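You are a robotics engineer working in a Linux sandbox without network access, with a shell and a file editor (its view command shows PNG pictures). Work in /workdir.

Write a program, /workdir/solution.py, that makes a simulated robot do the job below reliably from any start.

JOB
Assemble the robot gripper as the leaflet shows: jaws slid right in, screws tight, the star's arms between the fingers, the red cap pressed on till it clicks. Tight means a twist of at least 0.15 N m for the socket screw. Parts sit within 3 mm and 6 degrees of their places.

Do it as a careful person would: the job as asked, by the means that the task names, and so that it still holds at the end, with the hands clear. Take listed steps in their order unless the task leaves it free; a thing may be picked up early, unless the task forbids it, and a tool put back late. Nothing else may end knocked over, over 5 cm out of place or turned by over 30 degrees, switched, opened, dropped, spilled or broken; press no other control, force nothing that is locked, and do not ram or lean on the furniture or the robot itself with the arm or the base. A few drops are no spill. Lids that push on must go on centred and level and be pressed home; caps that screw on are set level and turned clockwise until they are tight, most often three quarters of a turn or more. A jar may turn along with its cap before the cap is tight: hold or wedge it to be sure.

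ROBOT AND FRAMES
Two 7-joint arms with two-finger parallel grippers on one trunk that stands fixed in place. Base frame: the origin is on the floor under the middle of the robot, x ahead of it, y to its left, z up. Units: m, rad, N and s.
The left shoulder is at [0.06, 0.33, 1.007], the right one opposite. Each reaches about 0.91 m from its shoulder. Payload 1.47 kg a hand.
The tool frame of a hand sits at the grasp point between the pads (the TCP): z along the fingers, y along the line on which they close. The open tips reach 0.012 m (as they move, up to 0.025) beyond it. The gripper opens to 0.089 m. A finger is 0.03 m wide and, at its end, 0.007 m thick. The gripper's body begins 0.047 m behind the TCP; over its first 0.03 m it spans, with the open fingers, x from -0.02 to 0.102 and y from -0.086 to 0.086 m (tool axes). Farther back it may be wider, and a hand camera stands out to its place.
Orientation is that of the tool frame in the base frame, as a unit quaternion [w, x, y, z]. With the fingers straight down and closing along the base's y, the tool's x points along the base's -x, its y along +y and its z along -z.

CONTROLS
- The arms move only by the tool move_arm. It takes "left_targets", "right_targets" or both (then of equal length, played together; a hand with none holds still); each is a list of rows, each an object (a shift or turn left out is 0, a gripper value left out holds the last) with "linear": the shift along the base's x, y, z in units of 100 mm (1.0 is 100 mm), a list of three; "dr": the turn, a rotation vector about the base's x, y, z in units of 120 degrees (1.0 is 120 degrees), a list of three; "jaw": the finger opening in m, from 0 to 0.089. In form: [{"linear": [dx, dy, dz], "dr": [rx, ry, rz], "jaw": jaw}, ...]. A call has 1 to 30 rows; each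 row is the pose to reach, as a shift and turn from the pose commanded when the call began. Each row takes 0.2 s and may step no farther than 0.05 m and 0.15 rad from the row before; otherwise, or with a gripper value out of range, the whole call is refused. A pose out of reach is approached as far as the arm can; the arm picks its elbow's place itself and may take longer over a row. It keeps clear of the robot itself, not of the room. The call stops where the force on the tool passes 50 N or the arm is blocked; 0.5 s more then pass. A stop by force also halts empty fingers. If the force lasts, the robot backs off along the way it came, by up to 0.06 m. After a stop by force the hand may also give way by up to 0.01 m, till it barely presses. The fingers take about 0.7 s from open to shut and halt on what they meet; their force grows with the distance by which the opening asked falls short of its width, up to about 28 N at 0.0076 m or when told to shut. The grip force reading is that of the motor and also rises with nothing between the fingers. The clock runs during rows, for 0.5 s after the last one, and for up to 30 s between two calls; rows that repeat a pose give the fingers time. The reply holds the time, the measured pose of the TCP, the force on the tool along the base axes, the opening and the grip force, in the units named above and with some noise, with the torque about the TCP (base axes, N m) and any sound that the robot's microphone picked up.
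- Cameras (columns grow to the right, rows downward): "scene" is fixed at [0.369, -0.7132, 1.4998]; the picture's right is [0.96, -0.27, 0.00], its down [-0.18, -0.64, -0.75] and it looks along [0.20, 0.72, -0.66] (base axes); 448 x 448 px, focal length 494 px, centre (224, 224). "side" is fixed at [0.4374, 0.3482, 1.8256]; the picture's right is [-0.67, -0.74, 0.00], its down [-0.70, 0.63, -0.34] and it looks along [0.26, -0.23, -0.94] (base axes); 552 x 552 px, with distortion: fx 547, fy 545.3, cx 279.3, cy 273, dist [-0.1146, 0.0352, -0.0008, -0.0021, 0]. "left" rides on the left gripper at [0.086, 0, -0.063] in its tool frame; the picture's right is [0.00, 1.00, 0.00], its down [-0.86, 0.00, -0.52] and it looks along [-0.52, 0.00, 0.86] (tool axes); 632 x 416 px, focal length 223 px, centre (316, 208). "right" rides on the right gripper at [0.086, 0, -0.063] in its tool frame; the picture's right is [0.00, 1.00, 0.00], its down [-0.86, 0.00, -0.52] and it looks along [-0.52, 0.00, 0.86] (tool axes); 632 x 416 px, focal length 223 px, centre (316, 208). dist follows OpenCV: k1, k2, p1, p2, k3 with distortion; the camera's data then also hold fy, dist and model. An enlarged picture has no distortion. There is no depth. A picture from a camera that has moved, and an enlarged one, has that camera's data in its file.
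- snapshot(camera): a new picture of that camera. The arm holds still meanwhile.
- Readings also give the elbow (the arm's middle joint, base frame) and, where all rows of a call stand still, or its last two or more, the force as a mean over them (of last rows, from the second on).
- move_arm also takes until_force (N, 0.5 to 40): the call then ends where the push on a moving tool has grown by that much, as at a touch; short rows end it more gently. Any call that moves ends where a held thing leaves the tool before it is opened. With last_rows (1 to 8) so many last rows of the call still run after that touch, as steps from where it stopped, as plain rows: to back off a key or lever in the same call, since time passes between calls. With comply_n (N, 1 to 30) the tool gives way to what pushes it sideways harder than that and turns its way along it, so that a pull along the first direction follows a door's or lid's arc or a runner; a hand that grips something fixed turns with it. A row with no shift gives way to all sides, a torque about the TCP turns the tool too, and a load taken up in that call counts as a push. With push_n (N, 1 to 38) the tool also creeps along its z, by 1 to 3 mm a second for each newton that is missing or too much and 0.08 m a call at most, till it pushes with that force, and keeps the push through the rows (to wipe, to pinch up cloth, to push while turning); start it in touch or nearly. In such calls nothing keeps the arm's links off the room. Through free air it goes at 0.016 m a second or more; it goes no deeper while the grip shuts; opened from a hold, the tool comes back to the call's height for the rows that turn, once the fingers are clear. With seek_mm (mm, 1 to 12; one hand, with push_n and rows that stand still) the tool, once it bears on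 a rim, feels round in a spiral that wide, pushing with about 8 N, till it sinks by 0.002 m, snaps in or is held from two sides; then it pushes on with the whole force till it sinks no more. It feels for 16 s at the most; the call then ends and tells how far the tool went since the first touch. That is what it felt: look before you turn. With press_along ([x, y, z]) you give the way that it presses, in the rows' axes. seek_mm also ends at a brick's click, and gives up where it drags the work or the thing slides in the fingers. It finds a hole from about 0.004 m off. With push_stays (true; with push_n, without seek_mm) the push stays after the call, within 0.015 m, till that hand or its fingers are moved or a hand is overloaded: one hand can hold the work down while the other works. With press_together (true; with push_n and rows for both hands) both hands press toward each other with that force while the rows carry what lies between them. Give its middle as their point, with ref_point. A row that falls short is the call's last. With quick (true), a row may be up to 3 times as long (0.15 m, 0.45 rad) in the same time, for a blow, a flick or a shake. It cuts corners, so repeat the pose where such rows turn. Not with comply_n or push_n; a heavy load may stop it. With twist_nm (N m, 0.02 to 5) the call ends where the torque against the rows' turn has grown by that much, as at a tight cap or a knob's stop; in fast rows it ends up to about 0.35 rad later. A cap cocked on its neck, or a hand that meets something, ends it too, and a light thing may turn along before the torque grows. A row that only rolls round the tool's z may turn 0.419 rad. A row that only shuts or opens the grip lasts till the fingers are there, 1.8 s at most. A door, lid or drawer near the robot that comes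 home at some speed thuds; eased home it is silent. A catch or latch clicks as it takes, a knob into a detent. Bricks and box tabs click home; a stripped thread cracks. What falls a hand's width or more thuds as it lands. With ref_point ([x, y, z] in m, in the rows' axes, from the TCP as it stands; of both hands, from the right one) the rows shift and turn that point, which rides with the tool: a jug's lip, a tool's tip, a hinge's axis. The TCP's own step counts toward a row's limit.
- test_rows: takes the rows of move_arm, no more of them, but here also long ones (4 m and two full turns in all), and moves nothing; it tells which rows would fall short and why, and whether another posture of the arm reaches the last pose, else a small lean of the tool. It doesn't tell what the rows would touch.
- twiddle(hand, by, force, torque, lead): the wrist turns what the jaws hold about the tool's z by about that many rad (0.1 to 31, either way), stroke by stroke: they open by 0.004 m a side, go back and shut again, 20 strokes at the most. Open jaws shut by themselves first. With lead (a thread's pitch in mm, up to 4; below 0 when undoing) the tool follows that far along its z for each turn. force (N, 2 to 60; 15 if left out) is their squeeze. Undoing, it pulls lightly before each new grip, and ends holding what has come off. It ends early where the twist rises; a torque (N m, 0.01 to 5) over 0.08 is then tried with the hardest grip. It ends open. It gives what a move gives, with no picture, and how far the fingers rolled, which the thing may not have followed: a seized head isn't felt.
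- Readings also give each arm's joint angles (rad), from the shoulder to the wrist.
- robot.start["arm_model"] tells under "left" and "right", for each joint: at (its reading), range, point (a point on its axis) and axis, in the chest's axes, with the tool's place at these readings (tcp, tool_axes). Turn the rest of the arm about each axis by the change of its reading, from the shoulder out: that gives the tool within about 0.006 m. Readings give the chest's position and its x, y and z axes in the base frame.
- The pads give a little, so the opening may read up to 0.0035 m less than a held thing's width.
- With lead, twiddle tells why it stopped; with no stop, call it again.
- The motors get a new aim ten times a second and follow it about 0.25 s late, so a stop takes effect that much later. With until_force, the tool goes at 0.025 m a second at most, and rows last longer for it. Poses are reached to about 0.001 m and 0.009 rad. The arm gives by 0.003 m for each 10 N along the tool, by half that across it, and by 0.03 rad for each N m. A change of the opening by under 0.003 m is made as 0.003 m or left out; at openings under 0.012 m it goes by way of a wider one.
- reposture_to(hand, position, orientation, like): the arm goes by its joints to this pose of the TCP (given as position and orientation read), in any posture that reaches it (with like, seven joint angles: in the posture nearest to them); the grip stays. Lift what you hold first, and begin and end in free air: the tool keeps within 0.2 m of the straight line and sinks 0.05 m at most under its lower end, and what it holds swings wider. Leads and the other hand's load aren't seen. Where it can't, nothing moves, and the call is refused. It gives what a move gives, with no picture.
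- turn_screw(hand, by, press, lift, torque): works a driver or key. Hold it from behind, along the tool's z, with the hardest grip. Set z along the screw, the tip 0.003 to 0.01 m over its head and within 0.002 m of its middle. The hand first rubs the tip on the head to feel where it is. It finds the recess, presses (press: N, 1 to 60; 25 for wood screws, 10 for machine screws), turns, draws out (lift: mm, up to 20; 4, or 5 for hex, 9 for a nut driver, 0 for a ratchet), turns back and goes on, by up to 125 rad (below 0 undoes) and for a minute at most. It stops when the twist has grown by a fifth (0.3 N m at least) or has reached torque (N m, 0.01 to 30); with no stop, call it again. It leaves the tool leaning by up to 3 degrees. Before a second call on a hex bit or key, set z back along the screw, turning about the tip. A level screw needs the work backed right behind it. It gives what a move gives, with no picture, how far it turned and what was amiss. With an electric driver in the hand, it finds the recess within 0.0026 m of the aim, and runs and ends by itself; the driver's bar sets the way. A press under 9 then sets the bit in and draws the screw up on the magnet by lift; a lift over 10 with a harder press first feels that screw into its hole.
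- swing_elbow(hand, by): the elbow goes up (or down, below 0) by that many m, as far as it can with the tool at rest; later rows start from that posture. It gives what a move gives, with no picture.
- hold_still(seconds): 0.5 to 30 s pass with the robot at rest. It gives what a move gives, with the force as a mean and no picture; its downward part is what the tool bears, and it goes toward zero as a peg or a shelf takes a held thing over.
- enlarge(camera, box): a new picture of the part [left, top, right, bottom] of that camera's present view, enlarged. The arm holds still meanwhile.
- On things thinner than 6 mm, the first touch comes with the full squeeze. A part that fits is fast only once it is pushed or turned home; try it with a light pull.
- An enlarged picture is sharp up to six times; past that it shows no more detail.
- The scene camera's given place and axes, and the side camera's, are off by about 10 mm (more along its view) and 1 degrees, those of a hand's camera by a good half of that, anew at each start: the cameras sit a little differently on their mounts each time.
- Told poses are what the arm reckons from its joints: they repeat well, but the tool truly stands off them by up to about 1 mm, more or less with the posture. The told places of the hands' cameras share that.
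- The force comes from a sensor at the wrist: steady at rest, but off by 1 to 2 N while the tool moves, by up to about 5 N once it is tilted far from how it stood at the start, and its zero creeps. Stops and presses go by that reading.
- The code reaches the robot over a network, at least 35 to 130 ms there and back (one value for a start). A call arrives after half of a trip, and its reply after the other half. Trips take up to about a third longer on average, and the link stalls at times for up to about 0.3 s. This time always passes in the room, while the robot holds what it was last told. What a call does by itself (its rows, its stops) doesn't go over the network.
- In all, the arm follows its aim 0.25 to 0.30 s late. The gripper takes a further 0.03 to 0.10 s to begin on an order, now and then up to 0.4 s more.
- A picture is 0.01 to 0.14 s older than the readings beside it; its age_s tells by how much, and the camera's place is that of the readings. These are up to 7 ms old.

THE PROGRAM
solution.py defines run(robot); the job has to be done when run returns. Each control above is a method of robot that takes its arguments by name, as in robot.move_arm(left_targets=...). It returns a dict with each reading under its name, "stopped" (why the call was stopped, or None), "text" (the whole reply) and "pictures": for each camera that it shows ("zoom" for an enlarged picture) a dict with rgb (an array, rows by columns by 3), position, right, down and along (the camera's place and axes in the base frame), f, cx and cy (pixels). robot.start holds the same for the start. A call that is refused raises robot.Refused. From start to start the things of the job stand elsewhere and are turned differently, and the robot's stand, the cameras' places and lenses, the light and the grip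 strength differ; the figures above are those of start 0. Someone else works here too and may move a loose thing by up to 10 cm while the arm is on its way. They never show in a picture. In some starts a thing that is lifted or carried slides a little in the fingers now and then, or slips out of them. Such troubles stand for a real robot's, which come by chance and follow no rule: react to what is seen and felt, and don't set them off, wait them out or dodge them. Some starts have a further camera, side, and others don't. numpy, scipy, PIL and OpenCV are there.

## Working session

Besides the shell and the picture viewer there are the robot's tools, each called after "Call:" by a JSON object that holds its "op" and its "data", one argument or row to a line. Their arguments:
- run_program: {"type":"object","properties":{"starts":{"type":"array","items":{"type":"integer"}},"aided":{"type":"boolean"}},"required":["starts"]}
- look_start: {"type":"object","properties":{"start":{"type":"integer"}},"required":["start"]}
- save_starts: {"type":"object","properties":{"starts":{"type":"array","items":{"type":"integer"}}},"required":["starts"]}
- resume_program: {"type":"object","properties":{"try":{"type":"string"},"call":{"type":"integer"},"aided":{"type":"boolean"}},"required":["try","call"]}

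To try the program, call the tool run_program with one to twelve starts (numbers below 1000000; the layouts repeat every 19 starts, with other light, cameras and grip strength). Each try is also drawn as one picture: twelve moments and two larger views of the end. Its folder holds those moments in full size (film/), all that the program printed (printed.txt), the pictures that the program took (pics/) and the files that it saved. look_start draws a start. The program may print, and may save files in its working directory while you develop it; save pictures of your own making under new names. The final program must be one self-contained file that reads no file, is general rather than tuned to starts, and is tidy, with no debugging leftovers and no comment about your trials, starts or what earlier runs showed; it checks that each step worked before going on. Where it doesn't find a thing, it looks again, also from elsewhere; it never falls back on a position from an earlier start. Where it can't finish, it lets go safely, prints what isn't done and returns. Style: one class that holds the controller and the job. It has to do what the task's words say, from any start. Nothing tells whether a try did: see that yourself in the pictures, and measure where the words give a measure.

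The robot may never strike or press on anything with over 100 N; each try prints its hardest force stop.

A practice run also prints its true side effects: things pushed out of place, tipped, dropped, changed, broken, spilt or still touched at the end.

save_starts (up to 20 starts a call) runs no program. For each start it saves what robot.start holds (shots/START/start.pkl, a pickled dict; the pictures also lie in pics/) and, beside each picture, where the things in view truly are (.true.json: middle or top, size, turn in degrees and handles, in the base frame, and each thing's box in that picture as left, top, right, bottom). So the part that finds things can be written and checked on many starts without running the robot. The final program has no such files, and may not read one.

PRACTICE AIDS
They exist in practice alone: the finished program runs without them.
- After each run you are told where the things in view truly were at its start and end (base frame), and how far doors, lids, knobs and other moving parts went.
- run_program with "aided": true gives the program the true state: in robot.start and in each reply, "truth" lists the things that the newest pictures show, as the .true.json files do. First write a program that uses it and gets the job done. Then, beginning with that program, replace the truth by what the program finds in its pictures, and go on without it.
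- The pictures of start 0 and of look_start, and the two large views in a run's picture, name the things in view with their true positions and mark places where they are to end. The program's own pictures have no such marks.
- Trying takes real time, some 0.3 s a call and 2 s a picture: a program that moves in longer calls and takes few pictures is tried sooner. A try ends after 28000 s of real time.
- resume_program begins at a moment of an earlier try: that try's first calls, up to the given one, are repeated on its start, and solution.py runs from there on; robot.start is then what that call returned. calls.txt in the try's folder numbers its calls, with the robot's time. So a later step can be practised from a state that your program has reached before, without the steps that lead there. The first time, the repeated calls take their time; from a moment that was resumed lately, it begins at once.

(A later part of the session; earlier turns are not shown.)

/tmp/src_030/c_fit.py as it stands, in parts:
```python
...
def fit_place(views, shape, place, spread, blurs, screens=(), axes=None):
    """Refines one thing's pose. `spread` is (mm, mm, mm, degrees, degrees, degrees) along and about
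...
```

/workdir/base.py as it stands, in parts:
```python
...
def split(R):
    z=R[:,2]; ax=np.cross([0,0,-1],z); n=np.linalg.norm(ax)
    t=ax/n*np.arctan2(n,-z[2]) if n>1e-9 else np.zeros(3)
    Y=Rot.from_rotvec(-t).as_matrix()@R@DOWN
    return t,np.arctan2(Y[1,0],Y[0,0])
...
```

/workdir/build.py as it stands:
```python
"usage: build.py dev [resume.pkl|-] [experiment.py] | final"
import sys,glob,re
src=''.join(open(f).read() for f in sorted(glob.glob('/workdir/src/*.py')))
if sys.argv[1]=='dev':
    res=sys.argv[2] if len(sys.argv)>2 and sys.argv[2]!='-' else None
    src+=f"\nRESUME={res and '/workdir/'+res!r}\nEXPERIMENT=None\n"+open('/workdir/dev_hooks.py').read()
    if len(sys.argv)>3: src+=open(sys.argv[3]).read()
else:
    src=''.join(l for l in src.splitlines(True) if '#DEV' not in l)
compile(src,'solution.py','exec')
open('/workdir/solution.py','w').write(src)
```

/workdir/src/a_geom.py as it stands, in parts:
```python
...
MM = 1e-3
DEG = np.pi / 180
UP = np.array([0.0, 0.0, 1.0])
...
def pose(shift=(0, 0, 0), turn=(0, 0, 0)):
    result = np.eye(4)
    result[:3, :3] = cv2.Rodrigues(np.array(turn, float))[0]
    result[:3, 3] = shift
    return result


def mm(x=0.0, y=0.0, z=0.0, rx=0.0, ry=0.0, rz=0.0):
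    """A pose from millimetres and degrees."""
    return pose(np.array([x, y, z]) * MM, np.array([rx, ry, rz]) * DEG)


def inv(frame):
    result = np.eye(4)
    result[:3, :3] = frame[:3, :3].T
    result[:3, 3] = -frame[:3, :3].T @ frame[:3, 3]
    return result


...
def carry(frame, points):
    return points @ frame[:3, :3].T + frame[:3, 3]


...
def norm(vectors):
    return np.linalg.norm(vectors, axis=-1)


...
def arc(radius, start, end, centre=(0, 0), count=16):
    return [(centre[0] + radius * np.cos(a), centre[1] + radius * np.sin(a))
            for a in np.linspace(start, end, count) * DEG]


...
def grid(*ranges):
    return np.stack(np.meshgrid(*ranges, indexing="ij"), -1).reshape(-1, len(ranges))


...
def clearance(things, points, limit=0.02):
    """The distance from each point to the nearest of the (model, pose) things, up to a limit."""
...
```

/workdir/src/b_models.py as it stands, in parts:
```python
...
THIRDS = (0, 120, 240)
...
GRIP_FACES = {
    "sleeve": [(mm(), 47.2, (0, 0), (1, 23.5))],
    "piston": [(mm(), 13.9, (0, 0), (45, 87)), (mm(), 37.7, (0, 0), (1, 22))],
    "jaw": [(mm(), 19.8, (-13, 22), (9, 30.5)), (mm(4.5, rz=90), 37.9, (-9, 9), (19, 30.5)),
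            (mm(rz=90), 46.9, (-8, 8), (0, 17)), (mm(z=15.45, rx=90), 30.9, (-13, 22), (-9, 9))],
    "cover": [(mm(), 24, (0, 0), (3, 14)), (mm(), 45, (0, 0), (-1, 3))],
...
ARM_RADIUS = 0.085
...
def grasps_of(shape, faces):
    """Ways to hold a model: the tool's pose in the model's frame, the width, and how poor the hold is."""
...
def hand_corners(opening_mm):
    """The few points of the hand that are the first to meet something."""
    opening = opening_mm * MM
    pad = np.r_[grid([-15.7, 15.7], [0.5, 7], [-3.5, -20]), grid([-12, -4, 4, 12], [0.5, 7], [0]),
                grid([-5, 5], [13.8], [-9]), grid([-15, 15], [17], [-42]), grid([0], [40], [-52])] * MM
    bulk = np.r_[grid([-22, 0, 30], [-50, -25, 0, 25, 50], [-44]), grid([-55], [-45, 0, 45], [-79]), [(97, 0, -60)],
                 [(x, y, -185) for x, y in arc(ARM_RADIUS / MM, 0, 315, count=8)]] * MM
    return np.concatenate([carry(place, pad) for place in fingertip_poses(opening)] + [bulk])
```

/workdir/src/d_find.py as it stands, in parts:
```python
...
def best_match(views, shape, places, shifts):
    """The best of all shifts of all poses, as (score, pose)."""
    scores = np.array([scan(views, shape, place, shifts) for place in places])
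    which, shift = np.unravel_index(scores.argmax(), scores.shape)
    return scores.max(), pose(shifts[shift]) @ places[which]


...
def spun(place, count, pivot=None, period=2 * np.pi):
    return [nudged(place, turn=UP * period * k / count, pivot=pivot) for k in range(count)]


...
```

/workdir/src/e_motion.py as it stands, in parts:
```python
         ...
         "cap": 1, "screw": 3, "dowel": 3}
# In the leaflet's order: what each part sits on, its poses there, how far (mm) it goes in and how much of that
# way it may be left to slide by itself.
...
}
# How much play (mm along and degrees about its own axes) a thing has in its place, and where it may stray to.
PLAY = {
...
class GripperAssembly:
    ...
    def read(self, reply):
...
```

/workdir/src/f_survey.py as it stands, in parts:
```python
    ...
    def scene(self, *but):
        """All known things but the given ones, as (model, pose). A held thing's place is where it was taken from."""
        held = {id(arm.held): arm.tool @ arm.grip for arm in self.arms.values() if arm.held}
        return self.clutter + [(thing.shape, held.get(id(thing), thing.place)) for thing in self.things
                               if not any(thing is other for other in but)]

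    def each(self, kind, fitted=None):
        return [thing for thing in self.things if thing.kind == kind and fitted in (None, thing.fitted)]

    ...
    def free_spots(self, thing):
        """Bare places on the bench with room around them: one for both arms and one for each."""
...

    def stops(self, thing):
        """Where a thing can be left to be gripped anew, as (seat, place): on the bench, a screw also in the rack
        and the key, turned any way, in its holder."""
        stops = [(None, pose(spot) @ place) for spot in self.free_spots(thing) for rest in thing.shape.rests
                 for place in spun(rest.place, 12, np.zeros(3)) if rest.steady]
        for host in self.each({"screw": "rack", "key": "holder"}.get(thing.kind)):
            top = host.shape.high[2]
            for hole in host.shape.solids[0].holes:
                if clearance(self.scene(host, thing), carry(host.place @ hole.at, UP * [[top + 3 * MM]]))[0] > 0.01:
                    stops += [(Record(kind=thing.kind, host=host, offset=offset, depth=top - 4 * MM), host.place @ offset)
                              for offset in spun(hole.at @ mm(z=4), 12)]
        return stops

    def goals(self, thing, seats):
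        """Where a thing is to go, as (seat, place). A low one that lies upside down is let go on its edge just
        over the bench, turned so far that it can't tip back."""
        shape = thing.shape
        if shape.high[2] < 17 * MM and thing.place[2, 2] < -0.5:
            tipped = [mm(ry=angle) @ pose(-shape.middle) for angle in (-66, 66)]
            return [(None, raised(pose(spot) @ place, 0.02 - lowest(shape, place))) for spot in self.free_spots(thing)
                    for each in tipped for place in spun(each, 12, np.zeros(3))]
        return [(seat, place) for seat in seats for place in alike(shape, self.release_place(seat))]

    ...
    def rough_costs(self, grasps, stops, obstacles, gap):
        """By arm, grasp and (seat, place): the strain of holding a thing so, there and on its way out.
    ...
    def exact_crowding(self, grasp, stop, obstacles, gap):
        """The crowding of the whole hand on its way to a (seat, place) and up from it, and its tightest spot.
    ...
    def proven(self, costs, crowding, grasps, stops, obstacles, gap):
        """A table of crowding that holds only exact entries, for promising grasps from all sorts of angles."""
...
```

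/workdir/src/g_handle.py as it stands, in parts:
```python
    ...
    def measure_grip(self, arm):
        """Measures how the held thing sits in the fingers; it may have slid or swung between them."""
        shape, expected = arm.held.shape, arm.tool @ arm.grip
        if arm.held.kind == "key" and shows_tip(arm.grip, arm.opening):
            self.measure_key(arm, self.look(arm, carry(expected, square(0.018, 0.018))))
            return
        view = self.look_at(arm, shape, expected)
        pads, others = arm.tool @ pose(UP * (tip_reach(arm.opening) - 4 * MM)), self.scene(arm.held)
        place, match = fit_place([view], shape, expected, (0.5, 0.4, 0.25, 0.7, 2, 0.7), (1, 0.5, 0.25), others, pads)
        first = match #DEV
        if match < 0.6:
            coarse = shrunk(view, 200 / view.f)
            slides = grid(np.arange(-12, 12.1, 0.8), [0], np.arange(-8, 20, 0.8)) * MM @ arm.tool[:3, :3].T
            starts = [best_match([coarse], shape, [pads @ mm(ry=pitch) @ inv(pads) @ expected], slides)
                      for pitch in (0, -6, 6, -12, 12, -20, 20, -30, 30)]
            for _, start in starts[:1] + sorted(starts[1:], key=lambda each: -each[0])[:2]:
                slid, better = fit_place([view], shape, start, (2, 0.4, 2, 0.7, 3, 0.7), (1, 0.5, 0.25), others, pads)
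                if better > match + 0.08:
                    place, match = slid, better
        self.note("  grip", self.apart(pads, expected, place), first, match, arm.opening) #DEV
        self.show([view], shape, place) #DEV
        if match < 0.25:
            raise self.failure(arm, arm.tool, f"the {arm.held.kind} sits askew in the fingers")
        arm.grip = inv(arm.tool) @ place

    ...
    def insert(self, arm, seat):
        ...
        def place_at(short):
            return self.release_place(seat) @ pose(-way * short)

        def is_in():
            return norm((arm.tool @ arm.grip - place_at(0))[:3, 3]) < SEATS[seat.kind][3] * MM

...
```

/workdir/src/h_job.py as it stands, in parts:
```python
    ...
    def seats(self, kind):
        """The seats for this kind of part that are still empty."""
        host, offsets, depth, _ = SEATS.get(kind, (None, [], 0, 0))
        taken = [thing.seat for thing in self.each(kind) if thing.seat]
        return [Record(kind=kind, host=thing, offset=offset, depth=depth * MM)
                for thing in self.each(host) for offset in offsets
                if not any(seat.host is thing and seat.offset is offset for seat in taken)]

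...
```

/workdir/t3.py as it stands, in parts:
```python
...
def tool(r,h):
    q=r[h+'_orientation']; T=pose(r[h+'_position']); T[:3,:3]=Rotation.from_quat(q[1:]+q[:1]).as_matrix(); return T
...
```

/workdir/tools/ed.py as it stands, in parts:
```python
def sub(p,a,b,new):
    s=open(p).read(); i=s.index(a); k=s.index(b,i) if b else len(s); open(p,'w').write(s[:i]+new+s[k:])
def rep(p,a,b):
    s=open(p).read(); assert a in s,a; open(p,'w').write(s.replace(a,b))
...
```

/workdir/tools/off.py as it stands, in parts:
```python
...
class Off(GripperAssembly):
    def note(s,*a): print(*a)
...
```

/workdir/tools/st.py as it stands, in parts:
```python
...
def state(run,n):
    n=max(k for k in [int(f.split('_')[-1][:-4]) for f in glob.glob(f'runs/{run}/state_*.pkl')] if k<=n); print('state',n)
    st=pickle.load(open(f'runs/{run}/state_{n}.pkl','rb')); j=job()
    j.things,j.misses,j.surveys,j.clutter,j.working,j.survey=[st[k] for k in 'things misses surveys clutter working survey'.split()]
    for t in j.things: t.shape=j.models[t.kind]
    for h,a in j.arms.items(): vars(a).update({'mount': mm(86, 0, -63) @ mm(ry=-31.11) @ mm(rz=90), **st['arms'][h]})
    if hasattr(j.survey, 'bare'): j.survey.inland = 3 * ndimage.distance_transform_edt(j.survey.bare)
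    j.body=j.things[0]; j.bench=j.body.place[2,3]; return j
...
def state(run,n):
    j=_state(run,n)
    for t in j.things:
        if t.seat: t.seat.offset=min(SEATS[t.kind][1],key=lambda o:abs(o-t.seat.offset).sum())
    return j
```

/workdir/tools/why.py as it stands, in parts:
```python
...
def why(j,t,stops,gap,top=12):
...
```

```bash
cd /workdir && cat > /tmp/t2.py <<'E'
exec(open('tools/why.py').read().split("\nif __name__")[0])
j=state('033_start8',601); thing=t=j.each('dowel',fitted=False)[0]; self=j
shape, obstacles = thing.shape, self.scene(thing)
grasps=j.grasps['dowel']=grasps_of(shape, GRIP_FACES['dowel']); holds=np.array([g.cost for g in grasps])
ends=j.goals(t,j.seats('dowel')); end_strain,end_crowding=j.rough_costs(grasps,ends,obstacles,2.5*MM)
stops=j.stops(t); print(np.round(j.free_spots(t),3))
strain,crowding=j.rough_costs(grasps,stops,obstacles,5*MM)
last_leg = (holds + (strain + crowding).min((0, 2)))[:, None] + end_strain.min(0)
sure = self.proven(last_leg, end_crowding, grasps, ends, obstacles, 2.5 * MM)
direct = onward = (end_strain + sure).min(2)
print('direct',direct.min())
for _ in range(3):
    later = (strain + crowding + (holds + onward)[..., None]).min((0, 1)) + 1
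    onward = np.minimum(direct, (strain + crowding + later).min(2))
    print(later.reshape(6,12).round(1))
pitch=np.array([round(np.arccos(-g.tool[2,2])/DEG) for g in grasps])
for P in (30,45,60,75):
    print(P,(strain+crowding+holds[:,None])[:,pitch==P].min((0,1)).reshape(6,12).round(1))
why(j,t,[s for s in stops if s[1][2,2]>0.9],2.5*MM,0)
for P in (45,60):
  c=(strain.min(0)+crowding+holds[:,None]); c[pitch!=P]=np.inf; c[:,[s[1][2,2]<0.9 for s in stops]]=np.inf
  for k in np.argsort(c.min(1))[:60:6]:
    e=c[k].argmin(); g=grasps[k]; b=stops[e][1]@g.tool; print(P,round(c[k,e],1),g.depth,b[2,0].round(1),j.exact_crowding(g,stops[e],obstacles,2.5*MM))
E
python3 /tmp/t2.py 2>&1 | cut -c1-160
```

```text
state 601
[[ 0.406 -0.003  0.739]
 [ 0.442  0.33   0.739]
 [ 0.559 -0.255  0.739]]
direct 0.29659164
[[3.1 3.1 3.1 3.1 3.1 3.1 3.1 3.1 3.1 3.1 3.1 3.1]
 [inf inf inf inf inf inf inf inf inf inf inf inf]
 [3.2 3.2 3.3 3.5 3.5 3.5 3.5 3.5 3.5 3.5 3.3 3.2]
 [inf inf inf inf inf inf inf inf inf inf inf inf]
 [3.  3.  3.  3.  3.  3.  3.1 3.  3.  3.  3.  3. ]
 [inf inf inf inf inf inf inf inf inf inf inf inf]]
[[ 3.1  3.1  3.1  3.1  3.1  3.1  3.1  3.1  3.1  3.1  3.1  3.1]
 [ 9.6  inf  inf  9.4  9.2  inf  inf  inf  9.3  9.3  inf  inf]
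 [ 3.2  3.2  3.3  3.5  3.5  3.5  3.5  3.5  3.5  3.5  3.3  3.2]
 [ inf 10.5  9.4  9.4  9.4 10.6  9.5  9.5  9.3  9.4  9.4 10.5]
 [ 3.   3.   3.   3.   3.   3.   3.1  3.   3.   3.   3.   3. ]
 [ inf  inf  9.3  9.1  9.1  9.2  inf  inf  9.2  9.2  9.2  9.6]]
[[ 3.1  3.1  3.1  3.1  3.1  3.1  3.1  3.1  3.1  3.1  3.1  3.1]
 [ 9.6 12.1 12.1  9.4  9.2 12.  12.1 12.   9.3  9.3 12.1 12.1]
 [ 3.2  3.2  3.3  3.5  3.5  3.5  3.5  3.5  3.5  3.5  3.3  3.2]
 [12.3 10.5  9.4  9.4  9.4 10.6  9.5  9.5  9.3  9.4  9.4 10.5]
 [ 3.   3.   3.   3.   3.   3.   3.1  3.   3.   3.   3.   3. ]
 [11.9 11.8  9.3  9.1  9.1  9.2 11.9 11.9  9.2  9.2  9.2  9.6]]
30 [[1.5 0.9 0.9 0.9 1.  1.1 2.6 1.1 1.  0.9 0.9 0.9]
 [inf inf inf inf 4.1 inf inf inf 4.2 inf inf inf]
 [0.8 0.8 0.8 0.9 1.3 inf inf inf 1.3 0.9 0.8 0.9]
 [inf inf inf 4.7 inf inf inf inf inf inf inf inf]
 [1.7 0.8 0.8 0.8 1.  2.4 1.1 inf 1.6 0.8 0.8 0.8]
 [inf inf 4.1 4.1 4.1 inf inf inf inf inf 4.3 inf]]
45 [[inf 2.6 1.3 1.4 inf 1.5 1.7 1.8 inf 1.4 1.3 2.6]
 [3.1 3.3 inf 2.8 2.8 inf inf inf 2.7 2.8 inf 3. ]
 [1.2 1.2 1.3 1.3 1.3 2.3 inf 2.3 1.3 1.3 1.3 1.4]
 [inf 3.7 2.7 2.7 2.7 2.8 2.6 2.6 2.7 2.7 2.7 3.7]
 [inf inf 1.3 1.5 1.3 1.9 3.  inf 1.4 1.3 1.3 1.4]
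 [inf inf 2.8 2.7 2.6 2.7 inf inf 2.7 2.9 2.7 3.3]]
60 [[inf inf 2.5 inf inf inf inf inf inf inf 2.5 inf]
 [3.8 2.3 2.2 2.1 2.1 2.  3.  2.  2.1 2.1 2.2 2.3]
 [inf inf inf 3.3 inf inf inf inf inf 3.1 inf inf]
 [inf inf 2.5 2.  2.  2.2 2.  2.  2.  2.  2.5 inf]
 [inf inf inf inf 2.6 7.5 inf inf 2.5 2.5 2.5 inf]
 [2.3 inf 2.8 2.  2.  2.  inf 2.  2.  2.  2.2 3.7]]
75 [[inf inf inf inf inf inf inf inf inf inf inf inf]
 [3.8 1.8 1.5 1.4 1.3 1.3 1.5 1.3 1.3 1.4 1.5 1.9]
 [inf inf inf inf inf inf inf inf inf inf inf inf]
 [inf inf 3.3 1.7 1.3 1.3 1.2 1.3 1.3 1.7 3.3 inf]
 [inf inf inf inf inf inf inf inf inf inf inf inf]
 [inf inf 2.5 1.5 1.3 1.2 1.2 1.2 1.2 1.3 1.5 1.6]]
2232 grasps; reach 797 rough 780
45 1.2 0.01 -0.7 (array(0.165), array([0.566, 0.315, 0.746]))
45 1.4 0.01 0.7 (array(0.137), array([ 0.574, -0.259,  0.743]))
45 1.5 0.0155 -0.7 (array(0.279), array([0.559, 0.315, 0.744]))
45 1.6 0.006500000000000001 -0.7 (array(0.095), array([0.567, 0.315, 0.749]))
45 1.7 0.013000000000000001 0.7 (array(0.105), array([ 0.574, -0.253,  0.745]))
45 1.8 0.018000000000000002 -0.7 (array(inf), array([0.558, 0.315, 0.743]))
45 1.9 0.0155 -0.7 (array(0.123), array([0.557, 0.315, 0.747]))
45 2.1 0.0155 0.7 (array(0.111), array([ 0.574, -0.25 ,  0.744]))
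45 2.3 0.013000000000000001 0.7 (array(0.094), array([ 0.551, -0.259,  0.795]))
45 2.5 0.005 0.7 (array(0.123), array([ 0.574, -0.266,  0.744]))
60 2.5 0.008 0.9 (array(0.206), array([ 0.574, -0.259,  0.742]))
60 2.8 0.013000000000000001 0.9 (array(inf), array([ 0.65 , -0.281,  0.783]))
60 3.0 0.006500000000000001 0.9 (array(0.094), array([ 0.551, -0.274,  0.795]))
60 3.4 0.004 0.9 (array(0.094), array([ 0.551, -0.278,  0.792]))
60 3.8 0.013000000000000001 0.9 (array(inf), array([ 0.661, -0.299,  0.859]))
60 inf 0.008 0.0 (array(inf), array([0.766, 0.004, 0.665]))
60 inf 0.008 0.0 (array(inf), array([0.766, 0.013, 0.665]))
60 inf 0.008 0.0 (array(inf), array([ 0.766, -0.013,  0.665]))
60 inf 0.006500000000000001 0.0 (array(inf), array([0.768, 0.016, 0.665]))
60 inf 0.006500000000000001 0.0 (array(inf), array([ 0.768, -0.015,  0.665]))
```

```bash
cd /workdir && sed -n '1,94p' src/b_models.py | grep -n -A4 '"rack"\|"holder"\|"dowel"\|"cap"\|"body"\|"screw"' | cut -c1-150; cat tools/ed.py; cat src/d_find.py | sed -n '1,350p'
```

```text
35:        "body": model([
36-            box((-74, 74), (-74, 74), (0, 12), drawn=False),
37-            rod(50, 12, 29, drawn=False),
38-            rod(62.4, 28, 42, drawn=False),
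39-            solid([(24.3, 41), (62.4, 41), (62.4, 66), (24.3, 66)]),
--
58:        "dowel": model([solid([(0, 0), (4, 0), (5, 1), (5, 21), (4, 22), (0, 22)])], "bright", 0.8,
59-                       folds=0, flips=True),
60-        "finger": model([
61-            box((-19.6, 20), (-11.9, 11.9), (0, 12.9), holes=[bore(4.5, -3, 12.9, 1, at=mm(-10.5))]),
62-            solid([(2.3, 12.9), (20, 12.9), (20, 40), (11, 61.7), (2.3, 61.7)], (-11.9, 11.9), at=SIDE_ON),
--
65:        "screw": model([solid([(0, 0), (3.3, 0), (4, 0.7), (4, 20), (6.5, 20), (6.5, 27.8), (3.7, 27.8), (3.7, 24),
66-                               (0, 24)])], "black", 0.8, folds=0),
67-        "star": model([
68-            solid([(4.95, 0), (10.1, 0), (10.1, 13.9), (4.95, 13.9)]),
69-            *[solid(star_arm, (0, 3.6), at=mm(rz=a)) for a in THIRDS],
--
71:        "cap": model([solid([(0, 10), (4.7, 10), (4.7, 0), (10, 0), (10, 12.8), (7, 15.8), (0, 15.8)])], "red",
72-                     folds=0),
73-        "key": model([
74-            solid(arc(3.4, 30, 330, count=6), (0, 89)),
75-            solid([(0, 88.5), (4.9, 88.5), (8.5, 105), (0, 105)]),
--
80:        "holder": model([solid(rounded(21.9, 21.9, 3), (0, 49.3), holes=[bore(4, 4, 49.3, 1)]),
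81-                         box((-8.9, 8.9), (-38, 38), (0, 3))], "bright", 2.0, folds=2),
82:        "rack": model([solid(rounded(34.9, 57.4, 4), (0, 21.6),
83-                             holes=[bore(5, 4, 21.6, 1, at=mm(x, y)) for x in (-20, 20) for y in (-40, 0, 40)]),
84-                       box((-8.9, 8.9), (-73.4, 73.4), (0, 3))], "bright", 2.0, folds=2),
85-        "fingertip": model([
86-            solid(tongue(14.6, -38.6, -1.4, 2.9), (-2.1, 0), at=SIDE_ON),
def sub(p,a,b,new):
    s=open(p).read(); i=s.index(a); k=s.index(b,i) if b else len(s); open(p,'w').write(s[:i]+new+s[k:])
def rep(p,a,b):
    s=open(p).read(); assert a in s,a; open(p,'w').write(s.replace(a,b))
A,B,C,D,E,F,G,H=['src/'+n+'.py' for n in 'a_geom b_models c_fit d_find e_motion f_survey g_handle h_job'.split()]


# ---------------------------------------------------------------- searching pictures for models

def edge_maps(view):
    """For eight directions, how clearly (0 to 255) each pixel lies on an edge that runs that way."""
    if view.edges is None:
        dx, dy = (np.float32(image) / 1000 for image in (view.dx, view.dy))
        xx, yy, xy = (dx * dx).sum(2), (dy * dy).sum(2), (dx * dy).sum(2)
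        floor = 0.12 + 0.4 * cv2.dilate(np.sqrt(xx + yy), np.ones((5, 5)))
        view.edges = np.zeros((8, *xx.shape), np.uint8)
        for k in range(8):
            c, s = float(np.cos(k * np.pi / 8)), float(np.sin(k * np.pi / 8))
            askew = abs(c * c * xx + s * s * yy + 2 * c * s * xy)
            clean = np.maximum(np.sqrt(abs(xx + yy - askew)) - 1.2 * np.sqrt(askew), 0) ** 2
            view.edges[k] = 255 * clean / (clean + floor ** 2)
    return view.edges


def sketch(shape, eye):
    """A few of the edge points and tangents that show from about this direction (model's frame)."""
    direction = tuple(np.round(5 * (eye - shape.middle) / norm(eye - shape.middle)))
    if direction not in shape.sketches:
        eye = shape.middle + 0.07 * np.array(direction)
        points, tangents = edges_from(shape, eye)
        kept = np.flatnonzero(abs(tangents @ direction) < 0.85 * norm(direction))
        kept = kept[~hidden_by(shape, points[kept], eye, -0.25 * MM)]
        kept = kept[np.linspace(0, len(kept) - 1, min(len(kept), 90)).astype(int)]
        shape.sketches[direction] = points[kept], tangents[kept]
    return shape.sketches[direction]


def scan(views, shape, place, shifts):
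    """How well the model's edges match the views at each shift of its pose."""
    matched, counted = np.zeros(len(shifts)), np.zeros(len(shifts))
    for view in views:
        seen_as = inv(view.camera) @ place
        points, tangents = sketch(shape, inv(seen_as)[:3, 3])
        local = carry(seen_as, points)
        along = pixels(view, carry(seen_as, points + tangents * MM)) - pixels(view, local)
        bins = np.round(heading(along.T) * 8 / np.pi).astype(int) % 8
        spots = pixels(view, local + (shifts @ view.camera[:3, :3])[:, None])
        shown = in_picture(view, spots)
        spots = (spots * shown[..., None] + 0.5).astype(int)
        matched += (edge_maps(view)[bins, spots[..., 1], spots[..., 0]] * shown).mean(1)
        counted += shown.mean(1)
    return matched / 255 / np.maximum(counted + 0.2, 1.2)


def best_match(views, shape, places, shifts):
    """The best of all shifts of all poses, as (score, pose)."""
    scores = np.array([scan(views, shape, place, shifts) for place in places])
    which, shift = np.unravel_index(scores.argmax(), scores.shape)
    return scores.max(), pose(shifts[shift]) @ places[which]


def square(half, step):
    steps = np.arange(-half, half + step / 2, step)
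    return grid(steps, steps, [0.0])


def shrunk(view, factor):
    """The view with fewer pixels, for searching in coarser steps."""
    size = np.round(view.size * min(factor, 1)).astype(int)
    return view_of(cv2.resize(view.rgb, tuple(size), interpolation=cv2.INTER_AREA), view.camera,
                   view.f * size[0] / view.size[0], (view.centre + 0.5) * size / view.size - 0.5)


def spun(place, count, pivot=None, period=2 * np.pi):
    return [nudged(place, turn=UP * period * k / count, pivot=pivot) for k in range(count)]


def spot_body(view, shape):
    """Searches one view from above for the gripper's body at any height. Gives its pose and the match."""
    eye, ahead = view.camera[:3, 3], view.camera[:3, 2]
    coarse = shrunk(view, 0.4)
    guesses = [best_match([coarse], shape, [pose(eye - ahead * depth / ahead[2] - UP * shape.high[2])],
                          square(0.8 * depth, 1.7 * depth / coarse.f)) for depth in np.geomspace(0.22, 0.46, 12)]
    fits = []
    for _, place in sorted(guesses, key=lambda guess: -guess[0])[:3]:
        place = best_match([coarse], shape, spun(place, 72), square(6 * MM, 2 * MM))[1]
        fits += [fit_place([view], shape, each, (10, 10, 20, 0, 0, 5), (3, 1.5, 0.7)) for each in spun(place, 3)]
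    return best_of(fits)


def fit_mount(tip_views, body_views, fingertip, body, place):
    """Finds how a camera sits on its hand, from pictures of the fingertips and of the body from all round.
    Gives the mount's error, the body's pose as this hand sees it, and the worst match."""
    def tips(mount):
        return [(view, fingertip, (), lambda n, view=view, tip=tip: (view.told @ mount(n), view.tool @ tip))
                for view in tip_views for tip in fingertip_poses(view.opening)]

    shifts = grid(range(-14, 15, 2), range(-14, 15, 2), range(-24, 25, 2)) * MM
    scores = sum(scan([shrunk(view, 90 / view.f)], fingertip, view.tool @ tip, shifts @ view.told[:3, :3].T)
                 for view in tip_views for tip in fingertip_poses(view.opening))
    first = pose(-shifts[scores.argmax()])
    for view in body_views:
        view.camera = view.told @ first
    place = best_match([shrunk(view, 100 / view.f) for view in body_views], body, [place], shifts * 1.3)[1]

    def mount(numbers):
        return first @ pose(numbers[:3], numbers[3:6])

    def moved(numbers):
        return nudged(place, numbers[6:9], UP * numbers[9])

    terms = tips(mount) + [(view, body, (), lambda n, view=view: (view.told @ mount(n), moved(n)))
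                           for view in body_views]
    numbers, matches = fit(terms, np.repeat((10 * MM, 1.5 * DEG, 10 * MM, 2 * DEG), (3, 3, 3, 1)),
                           (2.5, 1.5, 0.8, 0.4, 0.2))
    return mount(numbers), moved(numbers), (matches[:, 0] / (matches[:, 1] + 5))


def lowest(shape, place):
    return carry(place, shape.hull)[:, 2].min()


def fit_loose(views, shape, guess, others):
    """The pose and match of a loose thing in close views: upright near a guess, or else resting or leaning any way."""
    coarse, fine = ([shrunk(view, focal_length / view.f) for view in views] for focal_length in (260, 700))

    def refined(place, tilt=0):
        middle, tilts = carry(place, shape.middle), sorted({-tilt, 0, tilt})
        turns = [nudged(place, turn=turn * DEG, pivot=middle) for turn in grid(tilts, tilts, (-8, 0, 8))]
        starts = [best_match(coarse, shape, turns, square(7.5 * MM, 1.5 * MM) + UP * height * MM)[1]
                  for height in (0, -3.5, 3.5)]
        spread = (2, 2, 3, tilt / 2, tilt / 2, 4)
        first = best_of(fit_place(views, shape, start, spread, (1.5, 0.7, 0.3), others, pose(middle))
                        for start in (*starts, place))
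        start = best_match(fine, shape, first[:1], square(1.5 * MM, 0.3 * MM))[1]
        return best_of([first, fit_place(views, shape, start, spread, (0.4, 0.3), others, pose(middle))])

    fits = [refined(guess)]
    if guess[2, 2] > 0.99 and fits[0][1] > (0.6 if shape.folds == 1 else 0.42):
        if shape.folds == 0 and not shape.flips:
            fits.append(refined(guess @ nudged(np.eye(4), turn=(np.pi, 0, 0), pivot=shape.middle)))
        return fits[-1] if fits[-1][1] > fits[0][1] + 0.08 else fits[0]
    foot = pose((*carry(guess, shape.middle)[:2], lowest(shape, guess)))
    rough = [shrunk(view, 160 / view.f) for view in views]
    rests = [best_match(rough, shape, [foot @ place], square(14 * MM, 2 * MM))
             for rest in shape.rests for place in spun(rest.place, rest.yaws, np.zeros(3), rest.period)]
    for _, place in sorted(rests, key=lambda each: -each[0]):
        if len(fits) < 7 and all(norm(turn_between(place, other)) > 0.4 for other, _ in fits):
            fits.append(refined(place))
    fits.sort(key=lambda each: -each[1])
    leaning = [refined(place, 14) for place, _ in fits[:3] if fits[0][1] < 0.56]
    return best_of(fits[:1] + [each for each in leaning if each[1] > fits[0][1] + 0.1])


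COLOURS = ("seen", "stuff", "bright", "black", "blue", "yellow", "red")
CELL = 3 * MM
SURE = 0.6


def colour_maps(view):
    """For each of COLOURS, the pixels that have it. The green mat is the reference for light and cast."""
    if view.colours is None:
        rgb = cv2.GaussianBlur(view.rgb.astype(np.float32), (0, 0), 0.6) + 6
        green = (rgb[..., 1] > 1.08 * rgb[..., 0]) & (rgb[..., 1] > 1.05 * rgb[..., 2])
        mat = np.median(rgb[green], axis=0) if green.mean() > 0.05 else rgb.mean() * np.array([0.95, 1.1, 0.92])
        logs = np.log(rgb / mat)
        red, blue, light = logs[..., 0] - logs[..., 1], logs[..., 2] - logs[..., 1], logs[..., 1]
        grey = np.hypot(red - 0.16, blue - 0.19) < 0.15
        stuff = (np.hypot(red, blue) > 0.11) | (light > 0.42) | (light < -1.0)
        view.colours = np.stack([np.ones_like(grey), stuff, grey & (light > -0.1),
                                 (grey & (light < 0.2)) | (light < -0.9), blue - red > 0.35,
                                 (red - blue > 0.2) | (light > 0.6), red > 0.55], -1)
        view.colours[silhouette(view, view.screens, 4)] = False
    return view.colours


def silhouette(view, things, margin):
    """The pixels that the (model, pose) things cover, with a margin in pixels."""
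    mask = np.zeros(view.size[::-1], np.uint8)
    for shape, place in things:
        for piece in shape.solids:
            local = carry(inv(view.camera) @ place @ piece.at, piece.hull)
            local[:, 2] = np.maximum(local[:, 2], 0.01)
            cv2.fillConvexPoly(mask, cv2.convexHull(np.round(pixels(view, local)).astype(np.int32)), 1)
    return cv2.dilate(mask, np.ones((2 * margin + 1,) * 2)) > 0


def count_cells(survey, maps, layer):
    """For each cell of a layer, how many views see it and how many of them see something there."""
    total = np.zeros((*survey.size[:2], 2), np.uint8)
    for view, each in zip(survey.views, maps):
        plane = inv(view.camera)[:3] @ pose(survey.corner + UP * layer * CELL)
        lens = np.array([[view.f, 0, view.centre[0]], [0, view.f, view.centre[1]], [0, 0, 1]])
        total += cv2.warpPerspective(each, lens @ (plane[:, [1, 0, 3]] * (CELL, CELL, 1)), total.shape[1::-1],
                                     flags=cv2.INTER_NEAREST | cv2.WARP_INVERSE_MAP)
    return cv2.split(total)


def biggest(mask):
    """The mask's biggest patch, without its thin outgrowths."""
    patches = ndimage.label(ndimage.binary_opening(mask, np.ones((5, 5))))[0]
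    return patches == np.bincount(patches.ravel(), minlength=2)[1:].argmax() + 1


def leaflet_stand(survey, covered):
    """The leaflet, if it shows, as a wedge that leans back from the near edge of the biggest covered patch."""
    patch = biggest(covered)
    y = np.flatnonzero(patch.any(0))
    if len(y) * CELL < 0.2:
        return []
    x = patch.argmax(0)[y]
    slope = np.median(np.median((x - x[:, None]) / (y - y[:, None] + 1e-9), 1))
    offset = np.median(x - slope * y)
    y = y[abs(x - offset - slope * y) < 3][[0, -1]]
    half = np.ptp(y) * np.hypot(slope, 1) * CELL / MM / 2 + 8
    wedge = solid([(-2, 0), (260, 0), (260, 275), (150, 275)], (-half, half), at=SIDE_ON)
    foot = survey.corner + np.array([offset + slope * y.mean(), y.mean(), 0]) * CELL
    return [(model([wedge], spacing=30), pose(foot, -UP * np.arctan(slope)))]


def survey_of(views, corner, extent, known):
    """What the views tell of a box on the bench: where the mat is bare, and the cells that things may fill."""
    survey = Record(views=views, corner=corner, size=np.round(np.array(extent) / CELL).astype(int))
    maps = [colour_maps(view)[..., :2].astype(np.uint8) for view in views]
    seen, stuff = count_cells(survey, maps, 0)
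    survey.bare = seen - stuff >= np.maximum(0.5 * seen, 1)
    rim = cv2.convexHull(np.argwhere(biggest(survey.bare)))[:, 0]
    on_bench = cv2.erode(cv2.fillConvexPoly(np.zeros_like(seen), rim[:, ::-1], 1), None) > 0
    survey.inland = np.minimum(ndimage.distance_transform_edt(on_bench), 3 * ndimage.distance_transform_edt(survey.bare))
    floor = corner + grid(range(seen.shape[0]), range(seen.shape[1]), [0]) * CELL
    free = clearance(known, floor).reshape(seen.shape) > 5 * MM
    survey.stands = leaflet_stand(survey, on_bench & free & (seen - stuff <= 0.2 * seen) & (seen > 0))
    mat = Record(solids=[Record(at=np.eye(4), hull=np.c_[rim, np.zeros(len(rim))] * CELL)])
    for view, each in zip(views, maps):
        each[~ndimage.binary_erosion(silhouette(view, [(mat, pose(corner))], 0), iterations=3, border_value=1)] = 0
        each[silhouette(view, [thing for thing in known + survey.stands if thing[0].radius > 0.15], 1)] = 0
    cells = []
    for layer in range(survey.size[2]):
        seen, stuff = count_cells(survey, maps, layer)
        filled = np.argwhere(on_bench & (stuff >= np.maximum(0.6 * seen, 2)))
        cells.append(np.c_[filled, np.full(len(filled), layer)])
    survey.cells = np.concatenate(cells)
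    survey.spots, flags = [], []
    for view, each in zip(views, maps):
        spots = pixels(view, carry(inv(view.camera), corner + survey.cells * CELL))
        shown = in_picture(view, spots, 0)[:, None]
        survey.spots.append(tuple((spots[:, ::-1] * shown + 0.5).astype(np.int16).T))
        flags.append(view.colours[survey.spots[-1]] & shown & (each[survey.spots[-1]][:, :1] > 0))
    survey.unexplained = np.array(flags)
    survey.votes = survey.unexplained.sum(0, dtype=np.uint8)
    survey.ledges = np.zeros(len(survey.cells), bool)
    for shape, place in known:
        explain(survey, shape, place)
    return survey


def explain(survey, shape, place):
    """Strikes from the survey what a known thing accounts for."""
    for view, spots, unexplained in zip(survey.views, survey.spots, survey.unexplained):
        covered = silhouette(view, [(shape, place)], 2)[spots]
        unexplained[covered, 1] = unexplained[covered, COLOURS.index(shape.colour or "stuff")] = False
    points = survey.corner + survey.cells * CELL
    gap = clearance([(shape, place)], points, 3 * MM)
    survey.unexplained[:, gap < 1 * MM] = False
    skin = np.flatnonzero(abs(gap) < 1.6 * MM)
    survey.ledges[skin] |= clearance([(shape, place)], points[skin] + UP * CELL) > gap[skin] + 1.5 * MM


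def views_of(survey, point):
    """The nearest views that have a point in their picture."""
    views = []
    for view in sorted(survey.views, key=lambda view: norm(view.camera[:3, 3] - point)):
        spot = pixels(view, (point - view.camera[:3, 3]) @ view.camera[:3, :3])
        if len(views) < 5 and in_picture(view, spot) and view.colours[int(spot[1]), int(spot[0]), 0]:
            views.append(view)
    return views


def guesses(survey, shape, rest, known):
    """Poses of a model in one way of resting where its colour and its edges show, the best first."""
    colour = COLOURS.index(shape.colour)
    filled = np.zeros(survey.size, bool)
    filled[tuple(survey.cells.T)] = ((survey.votes[:, colour] >= 0.45 * survey.votes[:, 0])
                                     & survey.unexplained[..., colour].any(0))
    floor = np.argwhere(ndimage.maximum_filter(filled.any(-1), 17)[..., None])
    holes = [carry(place @ hole.at, UP * height) + square(CELL, CELL) - survey.corner
             for other, place in known for piece in other.solids for hole in piece.holes
             for height in np.arange(*hole.bounds[:, 2], CELL)]
    stands = np.concatenate([floor, survey.cells[survey.ledges], *np.round(np.array(holes) / CELL).astype(int)])
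    stands = stands[stands[:, 2] + carry(rest.place, rest.marks)[:, 2].max() / CELL < survey.size[2] - 1]
    stands = stands[clearance(known, survey.corner + stands * CELL) > -2 * MM]
    strides = np.array(filled.strides)
    found = []
    for place in spun(rest.place, rest.yaws, np.zeros(3), rest.period):
        marks = np.round(carry(place, rest.marks) / CELL).astype(int)
        feet = stands[filled.take(stands @ strides + (marks @ strides)[:, None], mode="clip").mean(0) >= 0.5]
        tiles = feet // 20 @ (1, 100, 10000)
        for tile in np.unique(tiles):
            spots = survey.corner + feet[tiles == tile] * CELL
            start = pose(spots.mean(0)) @ place
            found.append(best_match(views_of(survey, carry(start, shape.middle)), shape, [start],
                                    spots - spots.mean(0)))
    return sorted(found, key=lambda guess: -guess[0])


def novelty(survey, points, colour):
    """The share of views in which something of a colour shows at the points that no known thing accounts for."""
    share = np.zeros(survey.size, np.float32)
    shown = survey.unexplained[..., [1, COLOURS.index(colour)]].sum(0).mean(1)
    share[tuple(survey.cells.T)] = shown / np.maximum(survey.votes[:, 0], 1)
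    return ndimage.map_coordinates(share, (points - survey.corner).T / CELL, order=0).mean()


def find_things(survey, shape, count, known):
    """The (match, pose) of so many things of a model and of a few runners-up, apart from the known (model, pose)."""
    def apart(first, second):
        return norm(carry(first - second, shape.middle)) > 0.6 * shape.radius

    fits, chosen = [], []
    for number, rest in enumerate(shape.rests if count else ()):
        tried = []
        for score, place in guesses(survey, shape, rest, known):
            near = [other for other in tried if not apart(other, place)]
            if score < 0.15 or len(tried) > 3 + 3 * count:
                break
            if len(near) < 2 and all(norm(turn_between(other, place)) > 0.7 for other in near):
                tried.append(place)
                place, score = fit_place(views_of(survey, carry(place, shape.middle)), shape, place,
                                         (3, 3, 1, 0, 0, 8), (2, 1), known)
                score += 0.25 * novelty(survey, carry(place, rest.marks), shape.colour) - 0.05 * (number > 0)
                gap = min(clearance(known, carry(place, shape.skin)).min(), lowest(shape, place) - survey.corner[2])
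                fits.append((score - 0.3 * (gap > 5 * MM), place))
        chosen = []
        for score, place in sorted(fits, key=lambda each: -each[0]):
            others = known + [(shape, other) for _, other in chosen]
            if score > 0.33 and all(apart(other, place) for _, other in chosen) and (
                    clearance(others, carry(place, shape.skin)) < -2 * MM).mean() < 0.1:
                chosen.append((score, place))
        if len(chosen) >= count and chosen[count - 1][0] > SURE:
            break
    return chosen[:count + 4]


def strangers(survey):
    """Blocks around whatever else stands on the bench."""
    filled = np.zeros(survey.size, bool)
    solid_cells = (survey.unexplained[..., 1].sum(0) >= 2) & (survey.votes[:, 1] >= 0.85 * survey.votes[:, 0])
    filled[tuple(survey.cells[solid_cells].T)] = True
    patches, count = ndimage.label(ndimage.binary_opening(filled[..., 1:4].all(-1), np.ones((3, 3))))
    blocks = []
    for patch in (patches == label + 1 for label in range(count)):
        height = (np.quantile(filled[patch].sum(1), 0.7) + 2) * CELL
        rim = cv2.convexHull(np.argwhere(ndimage.binary_dilation(patch)))[:, 0] * CELL
        blocks.append((model([solid(rim / MM, (0, height / MM))], spacing=8), pose(survey.corner)))
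    return blocks
```

```bash
cd /workdir && grep -A1 "locate rack" runs/0[23]*/out.txt | grep insert | sed 's/  */ /g' | cut -c6-130 | head -20; echo; grep -h "insert True" runs/03[0-3]*/out.txt | sed 's/  */ /g' | cut -c1-110 | shuf -n 14 --random-source=build.py; grep -E "^## (398|399) " runs/033_start4/replies.txt | sed 's/.*right_position/pos/; s/| right_orient.*chest axes//' | cut -c1-400; grep -E "^## (381|312) " runs/033_start4/replies.txt | sed 's/.*chest axes//' | cut -c1-300
```

```text
024_start11/out.txt-1610s #740 insert False [-0.43 -0.08 -0.42 -0.05 -0.04 0.05] [-0.4 -0.3 1.6] 
030_start5/out.txt-1488s #557 insert True [-0.3 -0.0 5.7 0.1 0.1 0.0] [0.70 0.00 0.30] 
033_start4/out.txt-996s #399 insert True [-0.4 -0.9 9.1 -0.1 -0.1 0.2] [-0.600 0.500 0.800] 
033_start4/out.txt-1002s #405 insert True [-0.4 -0.6 8.9 0.2 0.0 0.1] [0.10 -0.60 0.50] 
033_start4/out.txt-1008s #411 insert True [-0.4 -1.1 8.9 0.1 -0.1 0.1] [-0.100 -0.200 0.800] 
033_start4/out.txt-1014s #417 insert True [-0.5 0.1 9.0 -0.3 0.1 -0.2] [0.10 0.40 0.50] 
033_start4/out.txt-1020s #423 insert True [-0.3 -1.0 8.7 -0.2 0.1 -0.2] [0.00 -0.10 0.50] 
033_start4/out.txt-1026s #429 insert True [-1.0 -0.2 8.8 0.1 -0.1 0.3] [-0.30 -0.10 0.50] 
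033_start4/out.txt-1032s #435 insert True [0.2 0.1 8.7 -0.2 0.2 -0.1] [-0.400 0.000 1.100] 

3246s #1335 insert True [0.5 0.1 36.7 -0.2 0.2 0.2] [-0.100 -0.200 1.000] 
1075s #420 insert True [0.0 0.2 43.4 0.1 -0.1 -0.1] [-0.100 -0.100 1.100] 
2870s #1308 insert True [0.9 0.2 35.6 0.3 0.0 -0.4] [0.2 0.1 1.3] 
1236s #520 insert True [0.2 -0.5 43.4 -0.3 -0.0 0.0] [-0.10 -0.80 0.60] 
2319s #969 insert True [0.2 -0.3 7.1 -0.2 0.0 -0.1] [-0.50 0.60 0.40] 
2933s #1354 insert True [-0.9 -0.1 36.3 0.3 0.2 0.3] [-0.300 0.000 1.200] 
2735s #1086 insert True [-0.2 -0.9 43.1 -0.0 0.1 -0.1] [-0.100 0.000 1.100] 
297s #123 insert True [0.5 -0.6 4.5 0.1 -0.1 -0.1] [0.1 0.1 1.7] 
1008s #411 insert True [-0.4 -1.1 8.9 0.1 -0.1 0.1] [-0.100 -0.200 0.800] 
2779s #1117 insert True [0.2 0.1 41.6 0.3 -0.2 -0.2] [-0.500 -0.300 1.100] 
2659s #1200 insert True [0.2 -0.7 44.8 -0.1 0.1 0.0] [-0.1 -0.6 1.5] 
3049s #1257 insert True [0.6 -0.2 31.6 -0.4 -0.2 -0.0] [-0.5 -0.3 1.2] 
2711s #1068 insert True [-0.4 0.0 43.7 -0.2 0.2 -0.2] [0.200 0.000 0.800] 
2676s #1215 insert True [1.0 -0.4 44.4 -0.1 -0.0 -0.2] [0.100 -0.400 1.100] 
pos: [0.5738, -0.155, 0.8112] : [[1.0, 0.0, 0.0], [0.0, 1.0, 0.0], [0.0, 0.0, 1.0]]
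pos: [0.5748, -0.1545, 0.798] : [[1.0, 0.0, 0.0], [0.0, 1.0, 0.0], [0.0, 0.0, 1.0]] | stopped in row 11 (right hand): the force on the tool changed by as much as was asked; the commanded pose now lies on the row's line, as far along as the tool got
: [[1.0, 0.0, 0.0002], [0.0, 1.0, 0.0], [-0.0002, 0.0, 1.0]]
: [[1.0, 0.0, 0.0001], [0.0, 1.0, 0.0], [-0.0001, 0.0, 1.0]]
```

```bash
cd /workdir && rm -rf /tmp/src_033 && cp -r src /tmp/src_033 && python3 - <<'E'
exec(open('tools/ed.py').read())
# conservative corners
rep(B,'''    pad = np.r_[grid([-15.7, 15.7], [0.5, 7], [-3.5, -20]), grid([-12, -4, 4, 12], [0.5, 7], [0]),''',
      '''    pad = np.r_[grid([-15.7, 15.7], [0.5, 7], [-2.1, -20]), grid([-13.6, -4.5, 4.5, 13.6], [0.5, 7], [0]),''')
sub(B,'''    bulk = np.r_[grid([-22, 0, 30]''','''    return np.concatenate([carry(place, pad)''',
'''    bulk = np.r_[grid([-22.5, 0, 30.5], [-50, -25, 0, 25, 50], [-43.5]), grid([-58], [-45, 0, 45], [-76]),
                 [(100, 0, -59)], [(x, y, -182) for x, y in arc(ARM_RADIUS / MM + 3, 0, 315, count=8)]] * MM
''')
# stops
sub(F,'''    def stops(self, thing):''','''    def goals(self''',
'''    def stops(self, thing):
        """Where a thing can be left to be gripped anew, as (seat, place): on the bench, a screw also in the rack
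        and the key, turned any way, in its holder. A hand that leans far can stand small parts on the rack's rim."""
        places = [pose(spot) @ place for spot in self.free_spots(thing) for rest in thing.shape.rests
                  for place in spun(rest.place, 12, np.zeros(3)) if rest.steady]
        for rack in self.each("rack") if thing.kind in ("dowel", "cap") else ():
            x, y, z = rack.shape.solids[0].bounds[1] - np.array([1, 1, 0]) * (thing.shape.high[0] + 3 * MM)
            places += [pose(spot, UP * yaw * DEG) for spot in carry(rack.place, grid([-x, x], [-y, y], [z]))
                       if clearance(self.scene(rack, thing), spot + UP * [[5 * MM]], 0.04)[0] > 0.025
                       for yaw in range(0, 360, 20)]
        stops = [(None, place) for place in places]
        for host in self.each({"screw": "rack", "key": "holder"}.get(thing.kind)):
            top = host.shape.high[2]
            for hole in host.shape.solids[0].holes:
                if clearance(self.scene(host, thing), carry(host.place @ hole.at, UP * [[top + 3 * MM]]))[0] > 0.01:
                    seats = [Record(kind=thing.kind, host=host, offset=offset, depth=top - 4 * MM)
                             for offset in spun(hole.at @ mm(z=4), 12)]
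                    stops += [(seat, host.place @ seat.offset) for seat in seats]
        return stops

''')
rep(G,'''            return norm((arm.tool @ arm.grip - place_at(0))[:3, 3]) < SEATS[seat.kind][3] * MM''',
      '''            return seat.depth - norm((arm.tool @ arm.grip - place_at(0))[:3, 3]) > SEATS[seat.kind][3] * MM''')
sub(E,'''# In the leaflet's order''','''# How much play''',
'''# In the leaflet's order: what each part sits on, its poses there, how far (mm) it goes in and how far it must be
# guided; the rest of the way it slides by itself.
SEATS = {
    "sleeve": ("body", [mm(z=40)], 45, 39),
    "piston": ("body", [mm(z=40)], 45, 30),
    "jaw": ("body", [mm(rz=a) @ mm(38.5, 0, 66) for a in THIRDS], 48, 42),
    "cover": ("piston", [mm(z=45)], 66, 35),
    "dowel": ("jaw", [mm(14.5, 0, 19)], 12, 4.5),
    "finger": ("jaw", [mm(5.5, 0, 30.9)], 10, 5),
    "screw": ("finger", [mm(-10.5, 0, -0.9)], 14, 6),
    "key": ("holder", [mm(z=4, rz=90)], 45, 23),
    "star": ("piston", [mm(z=88, rz=60)], 23, 10),
    "cap": ("piston", [mm(z=102)], 9, 4.5),
}
''')
sub(G,'''            for _, start in starts[:1] + sorted(starts[1:]''','''        self.note("  grip"''',
'''            best = match + 0.08
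            for _, start in starts[:2] + sorted(starts[2:], key=lambda each: -each[0])[:2]:
                slid, seen = fit_place([view], shape, start, (0.8, 0.4, 2, 0.7, 3, 0.7), (1, 0.5, 0.25), others, pads)
                score = seen - min(0.03 * norm((slid @ inv(expected) @ pads - pads)[:2, 3]) / MM, 0.2)
                if score > best:
                    place, match, best = slid, seen, score
''')
rep(G,'''            starts = [best_match([coarse], shape, [pads @ mm(ry=pitch) @ inv(pads) @ expected], slides)
                      for pitch in (0, -6, 6, -12, 12, -20, 20, -30, 30)]
''','''            starts = [best_match([coarse], shape, [expected], np.arange(-12, 6, 0.5)[:, None] * MM * UP)]
            starts += [best_match([coarse], shape, [pads @ mm(ry=pitch) @ inv(pads) @ expected], slides)
                       for pitch in (0, -6, 6, -12, 12, -20, 20, -30, 30)]
''')
rep(G,'''"""Measures how the held thing sits in the fingers; it may have slid or swung between them."""''',
      '''"""Measures how the held thing sits in the fingers. It may have swung or slid, most likely downward."""''')
E
python3 build.py dev; cat tools/off.py; cat tools/mc.py | head -50; grep -n "bounds" src/a_geom.py | head
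```

```text
import glob,pickle,sys,time
sys.path.insert(0,'tools')
from show import sheet,gamma
exec(''.join(open(f).read() for f in sorted(glob.glob('src/*.py'))))
np.set_printoptions(precision=3,suppress=True,linewidth=200)
class Off(GripperAssembly):
    def note(s,*a): print(*a)
    def show(s,*a): pass
def job(n=0):
    return Off(Record(start=pickle.load(open(f'shots/{n}/start.pkl','rb'))))
exec(open('tools/st.py').read())
import multiprocessing as mp, copy
Off.note=lambda s,*a:None
STATE={'sleeve':53,'piston':134,'jaw':230,'cover':249,'dowel':307,'finger':385,'screw':449,'star':871,'cap':891}
def one(a):
    kind,bx,by,N=a; rng=np.random.default_rng(int(bx*1000)+len(kind)); j=state('021_start2',STATE[kind])
    sh=pose((bx-j.body.place[0,3],by-j.body.place[1,3],0))
    for t in j.things: t.place=sh@t.place
    j.clutter=[(m,sh@p) for m,p in j.clutter]; j.survey.corner=j.survey.corner+sh[:3,3]
    t=j.each(kind,fitted=False)[0]; out=[]
    while len(out)<N:
        k=rng.choice([i for i,q in enumerate(t.shape.rests) if i and q.steady]); r=rng.uniform(0.03,0.17); a=rng.uniform(0,7)
        p=pose(j.body.place[:3,3]+(r*np.cos(a),r*np.sin(a),0),UP*rng.uniform(0,7))@t.shape.rests[k].place
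        for z in (0,12,75,85):
            q=raised(p,z*MM); c=clearance(j.scene(t),carry(raised(q,0.8*MM),t.shape.skin))
            foot=carry(q,t.shape.middle); foot[2]=j.bench+z*MM-MM
            if c.min()>0 and (z==0 or clearance(j.scene(t),foot[None])[0]<0): break
        else: continue
        t.place=q; t0=time.process_time()
        try: pl=j.plan(t,j.seats(kind)); c=pl.cost
        except RuntimeError: c=np.inf
        out.append((kind,bx,by,k,z,r,np.degrees(wrap(a)),c,time.process_time()-t0,q))
    return out
if __name__=='__main__':
    kinds=sys.argv[2:] or list(STATE)
    with mp.Pool() as P: R=sum(P.map(one,[(k,x,y,int(sys.argv[1])) for k in kinds for x,y in ((.46,-.1),(.56,0),(.66,.05),(.71,-.05))],1),[])
    pickle.dump(R,open('/tmp/mc.pkl','wb'))
    for k in kinds:
        r=[x for x in R if x[0]==k]; print(k,len(r),'bad',sum(np.isinf(x[7]) for x in r),'cost>8',sum(8<x[7]<np.inf for x in r),'t %.1f'%np.mean([x[8] for x in r]),[(x[1],int(x[3]),x[4],round(x[5]*1000),round(x[6])) for x in r if np.isinf(x[7])][:12])
123:    return Record(outline=outline, round=span is None, hull=hull, bounds=np.array([hull.min(0), hull.max(0)]),
168:        beyond = np.maximum(piece.bounds[0, 2] - local[..., 2], local[..., 2] - piece.bounds[1, 2])
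195:    low, high = piece.bounds[:, 2]
222:            x, y, z = (np.linspace(a, b, int((b - a) / spacing) + 2) for a, b in piece.bounds.T)
328:        ends = (piece.bounds[:, None] + np.array([-margin, margin])[:, None, None] - start) / ray
```

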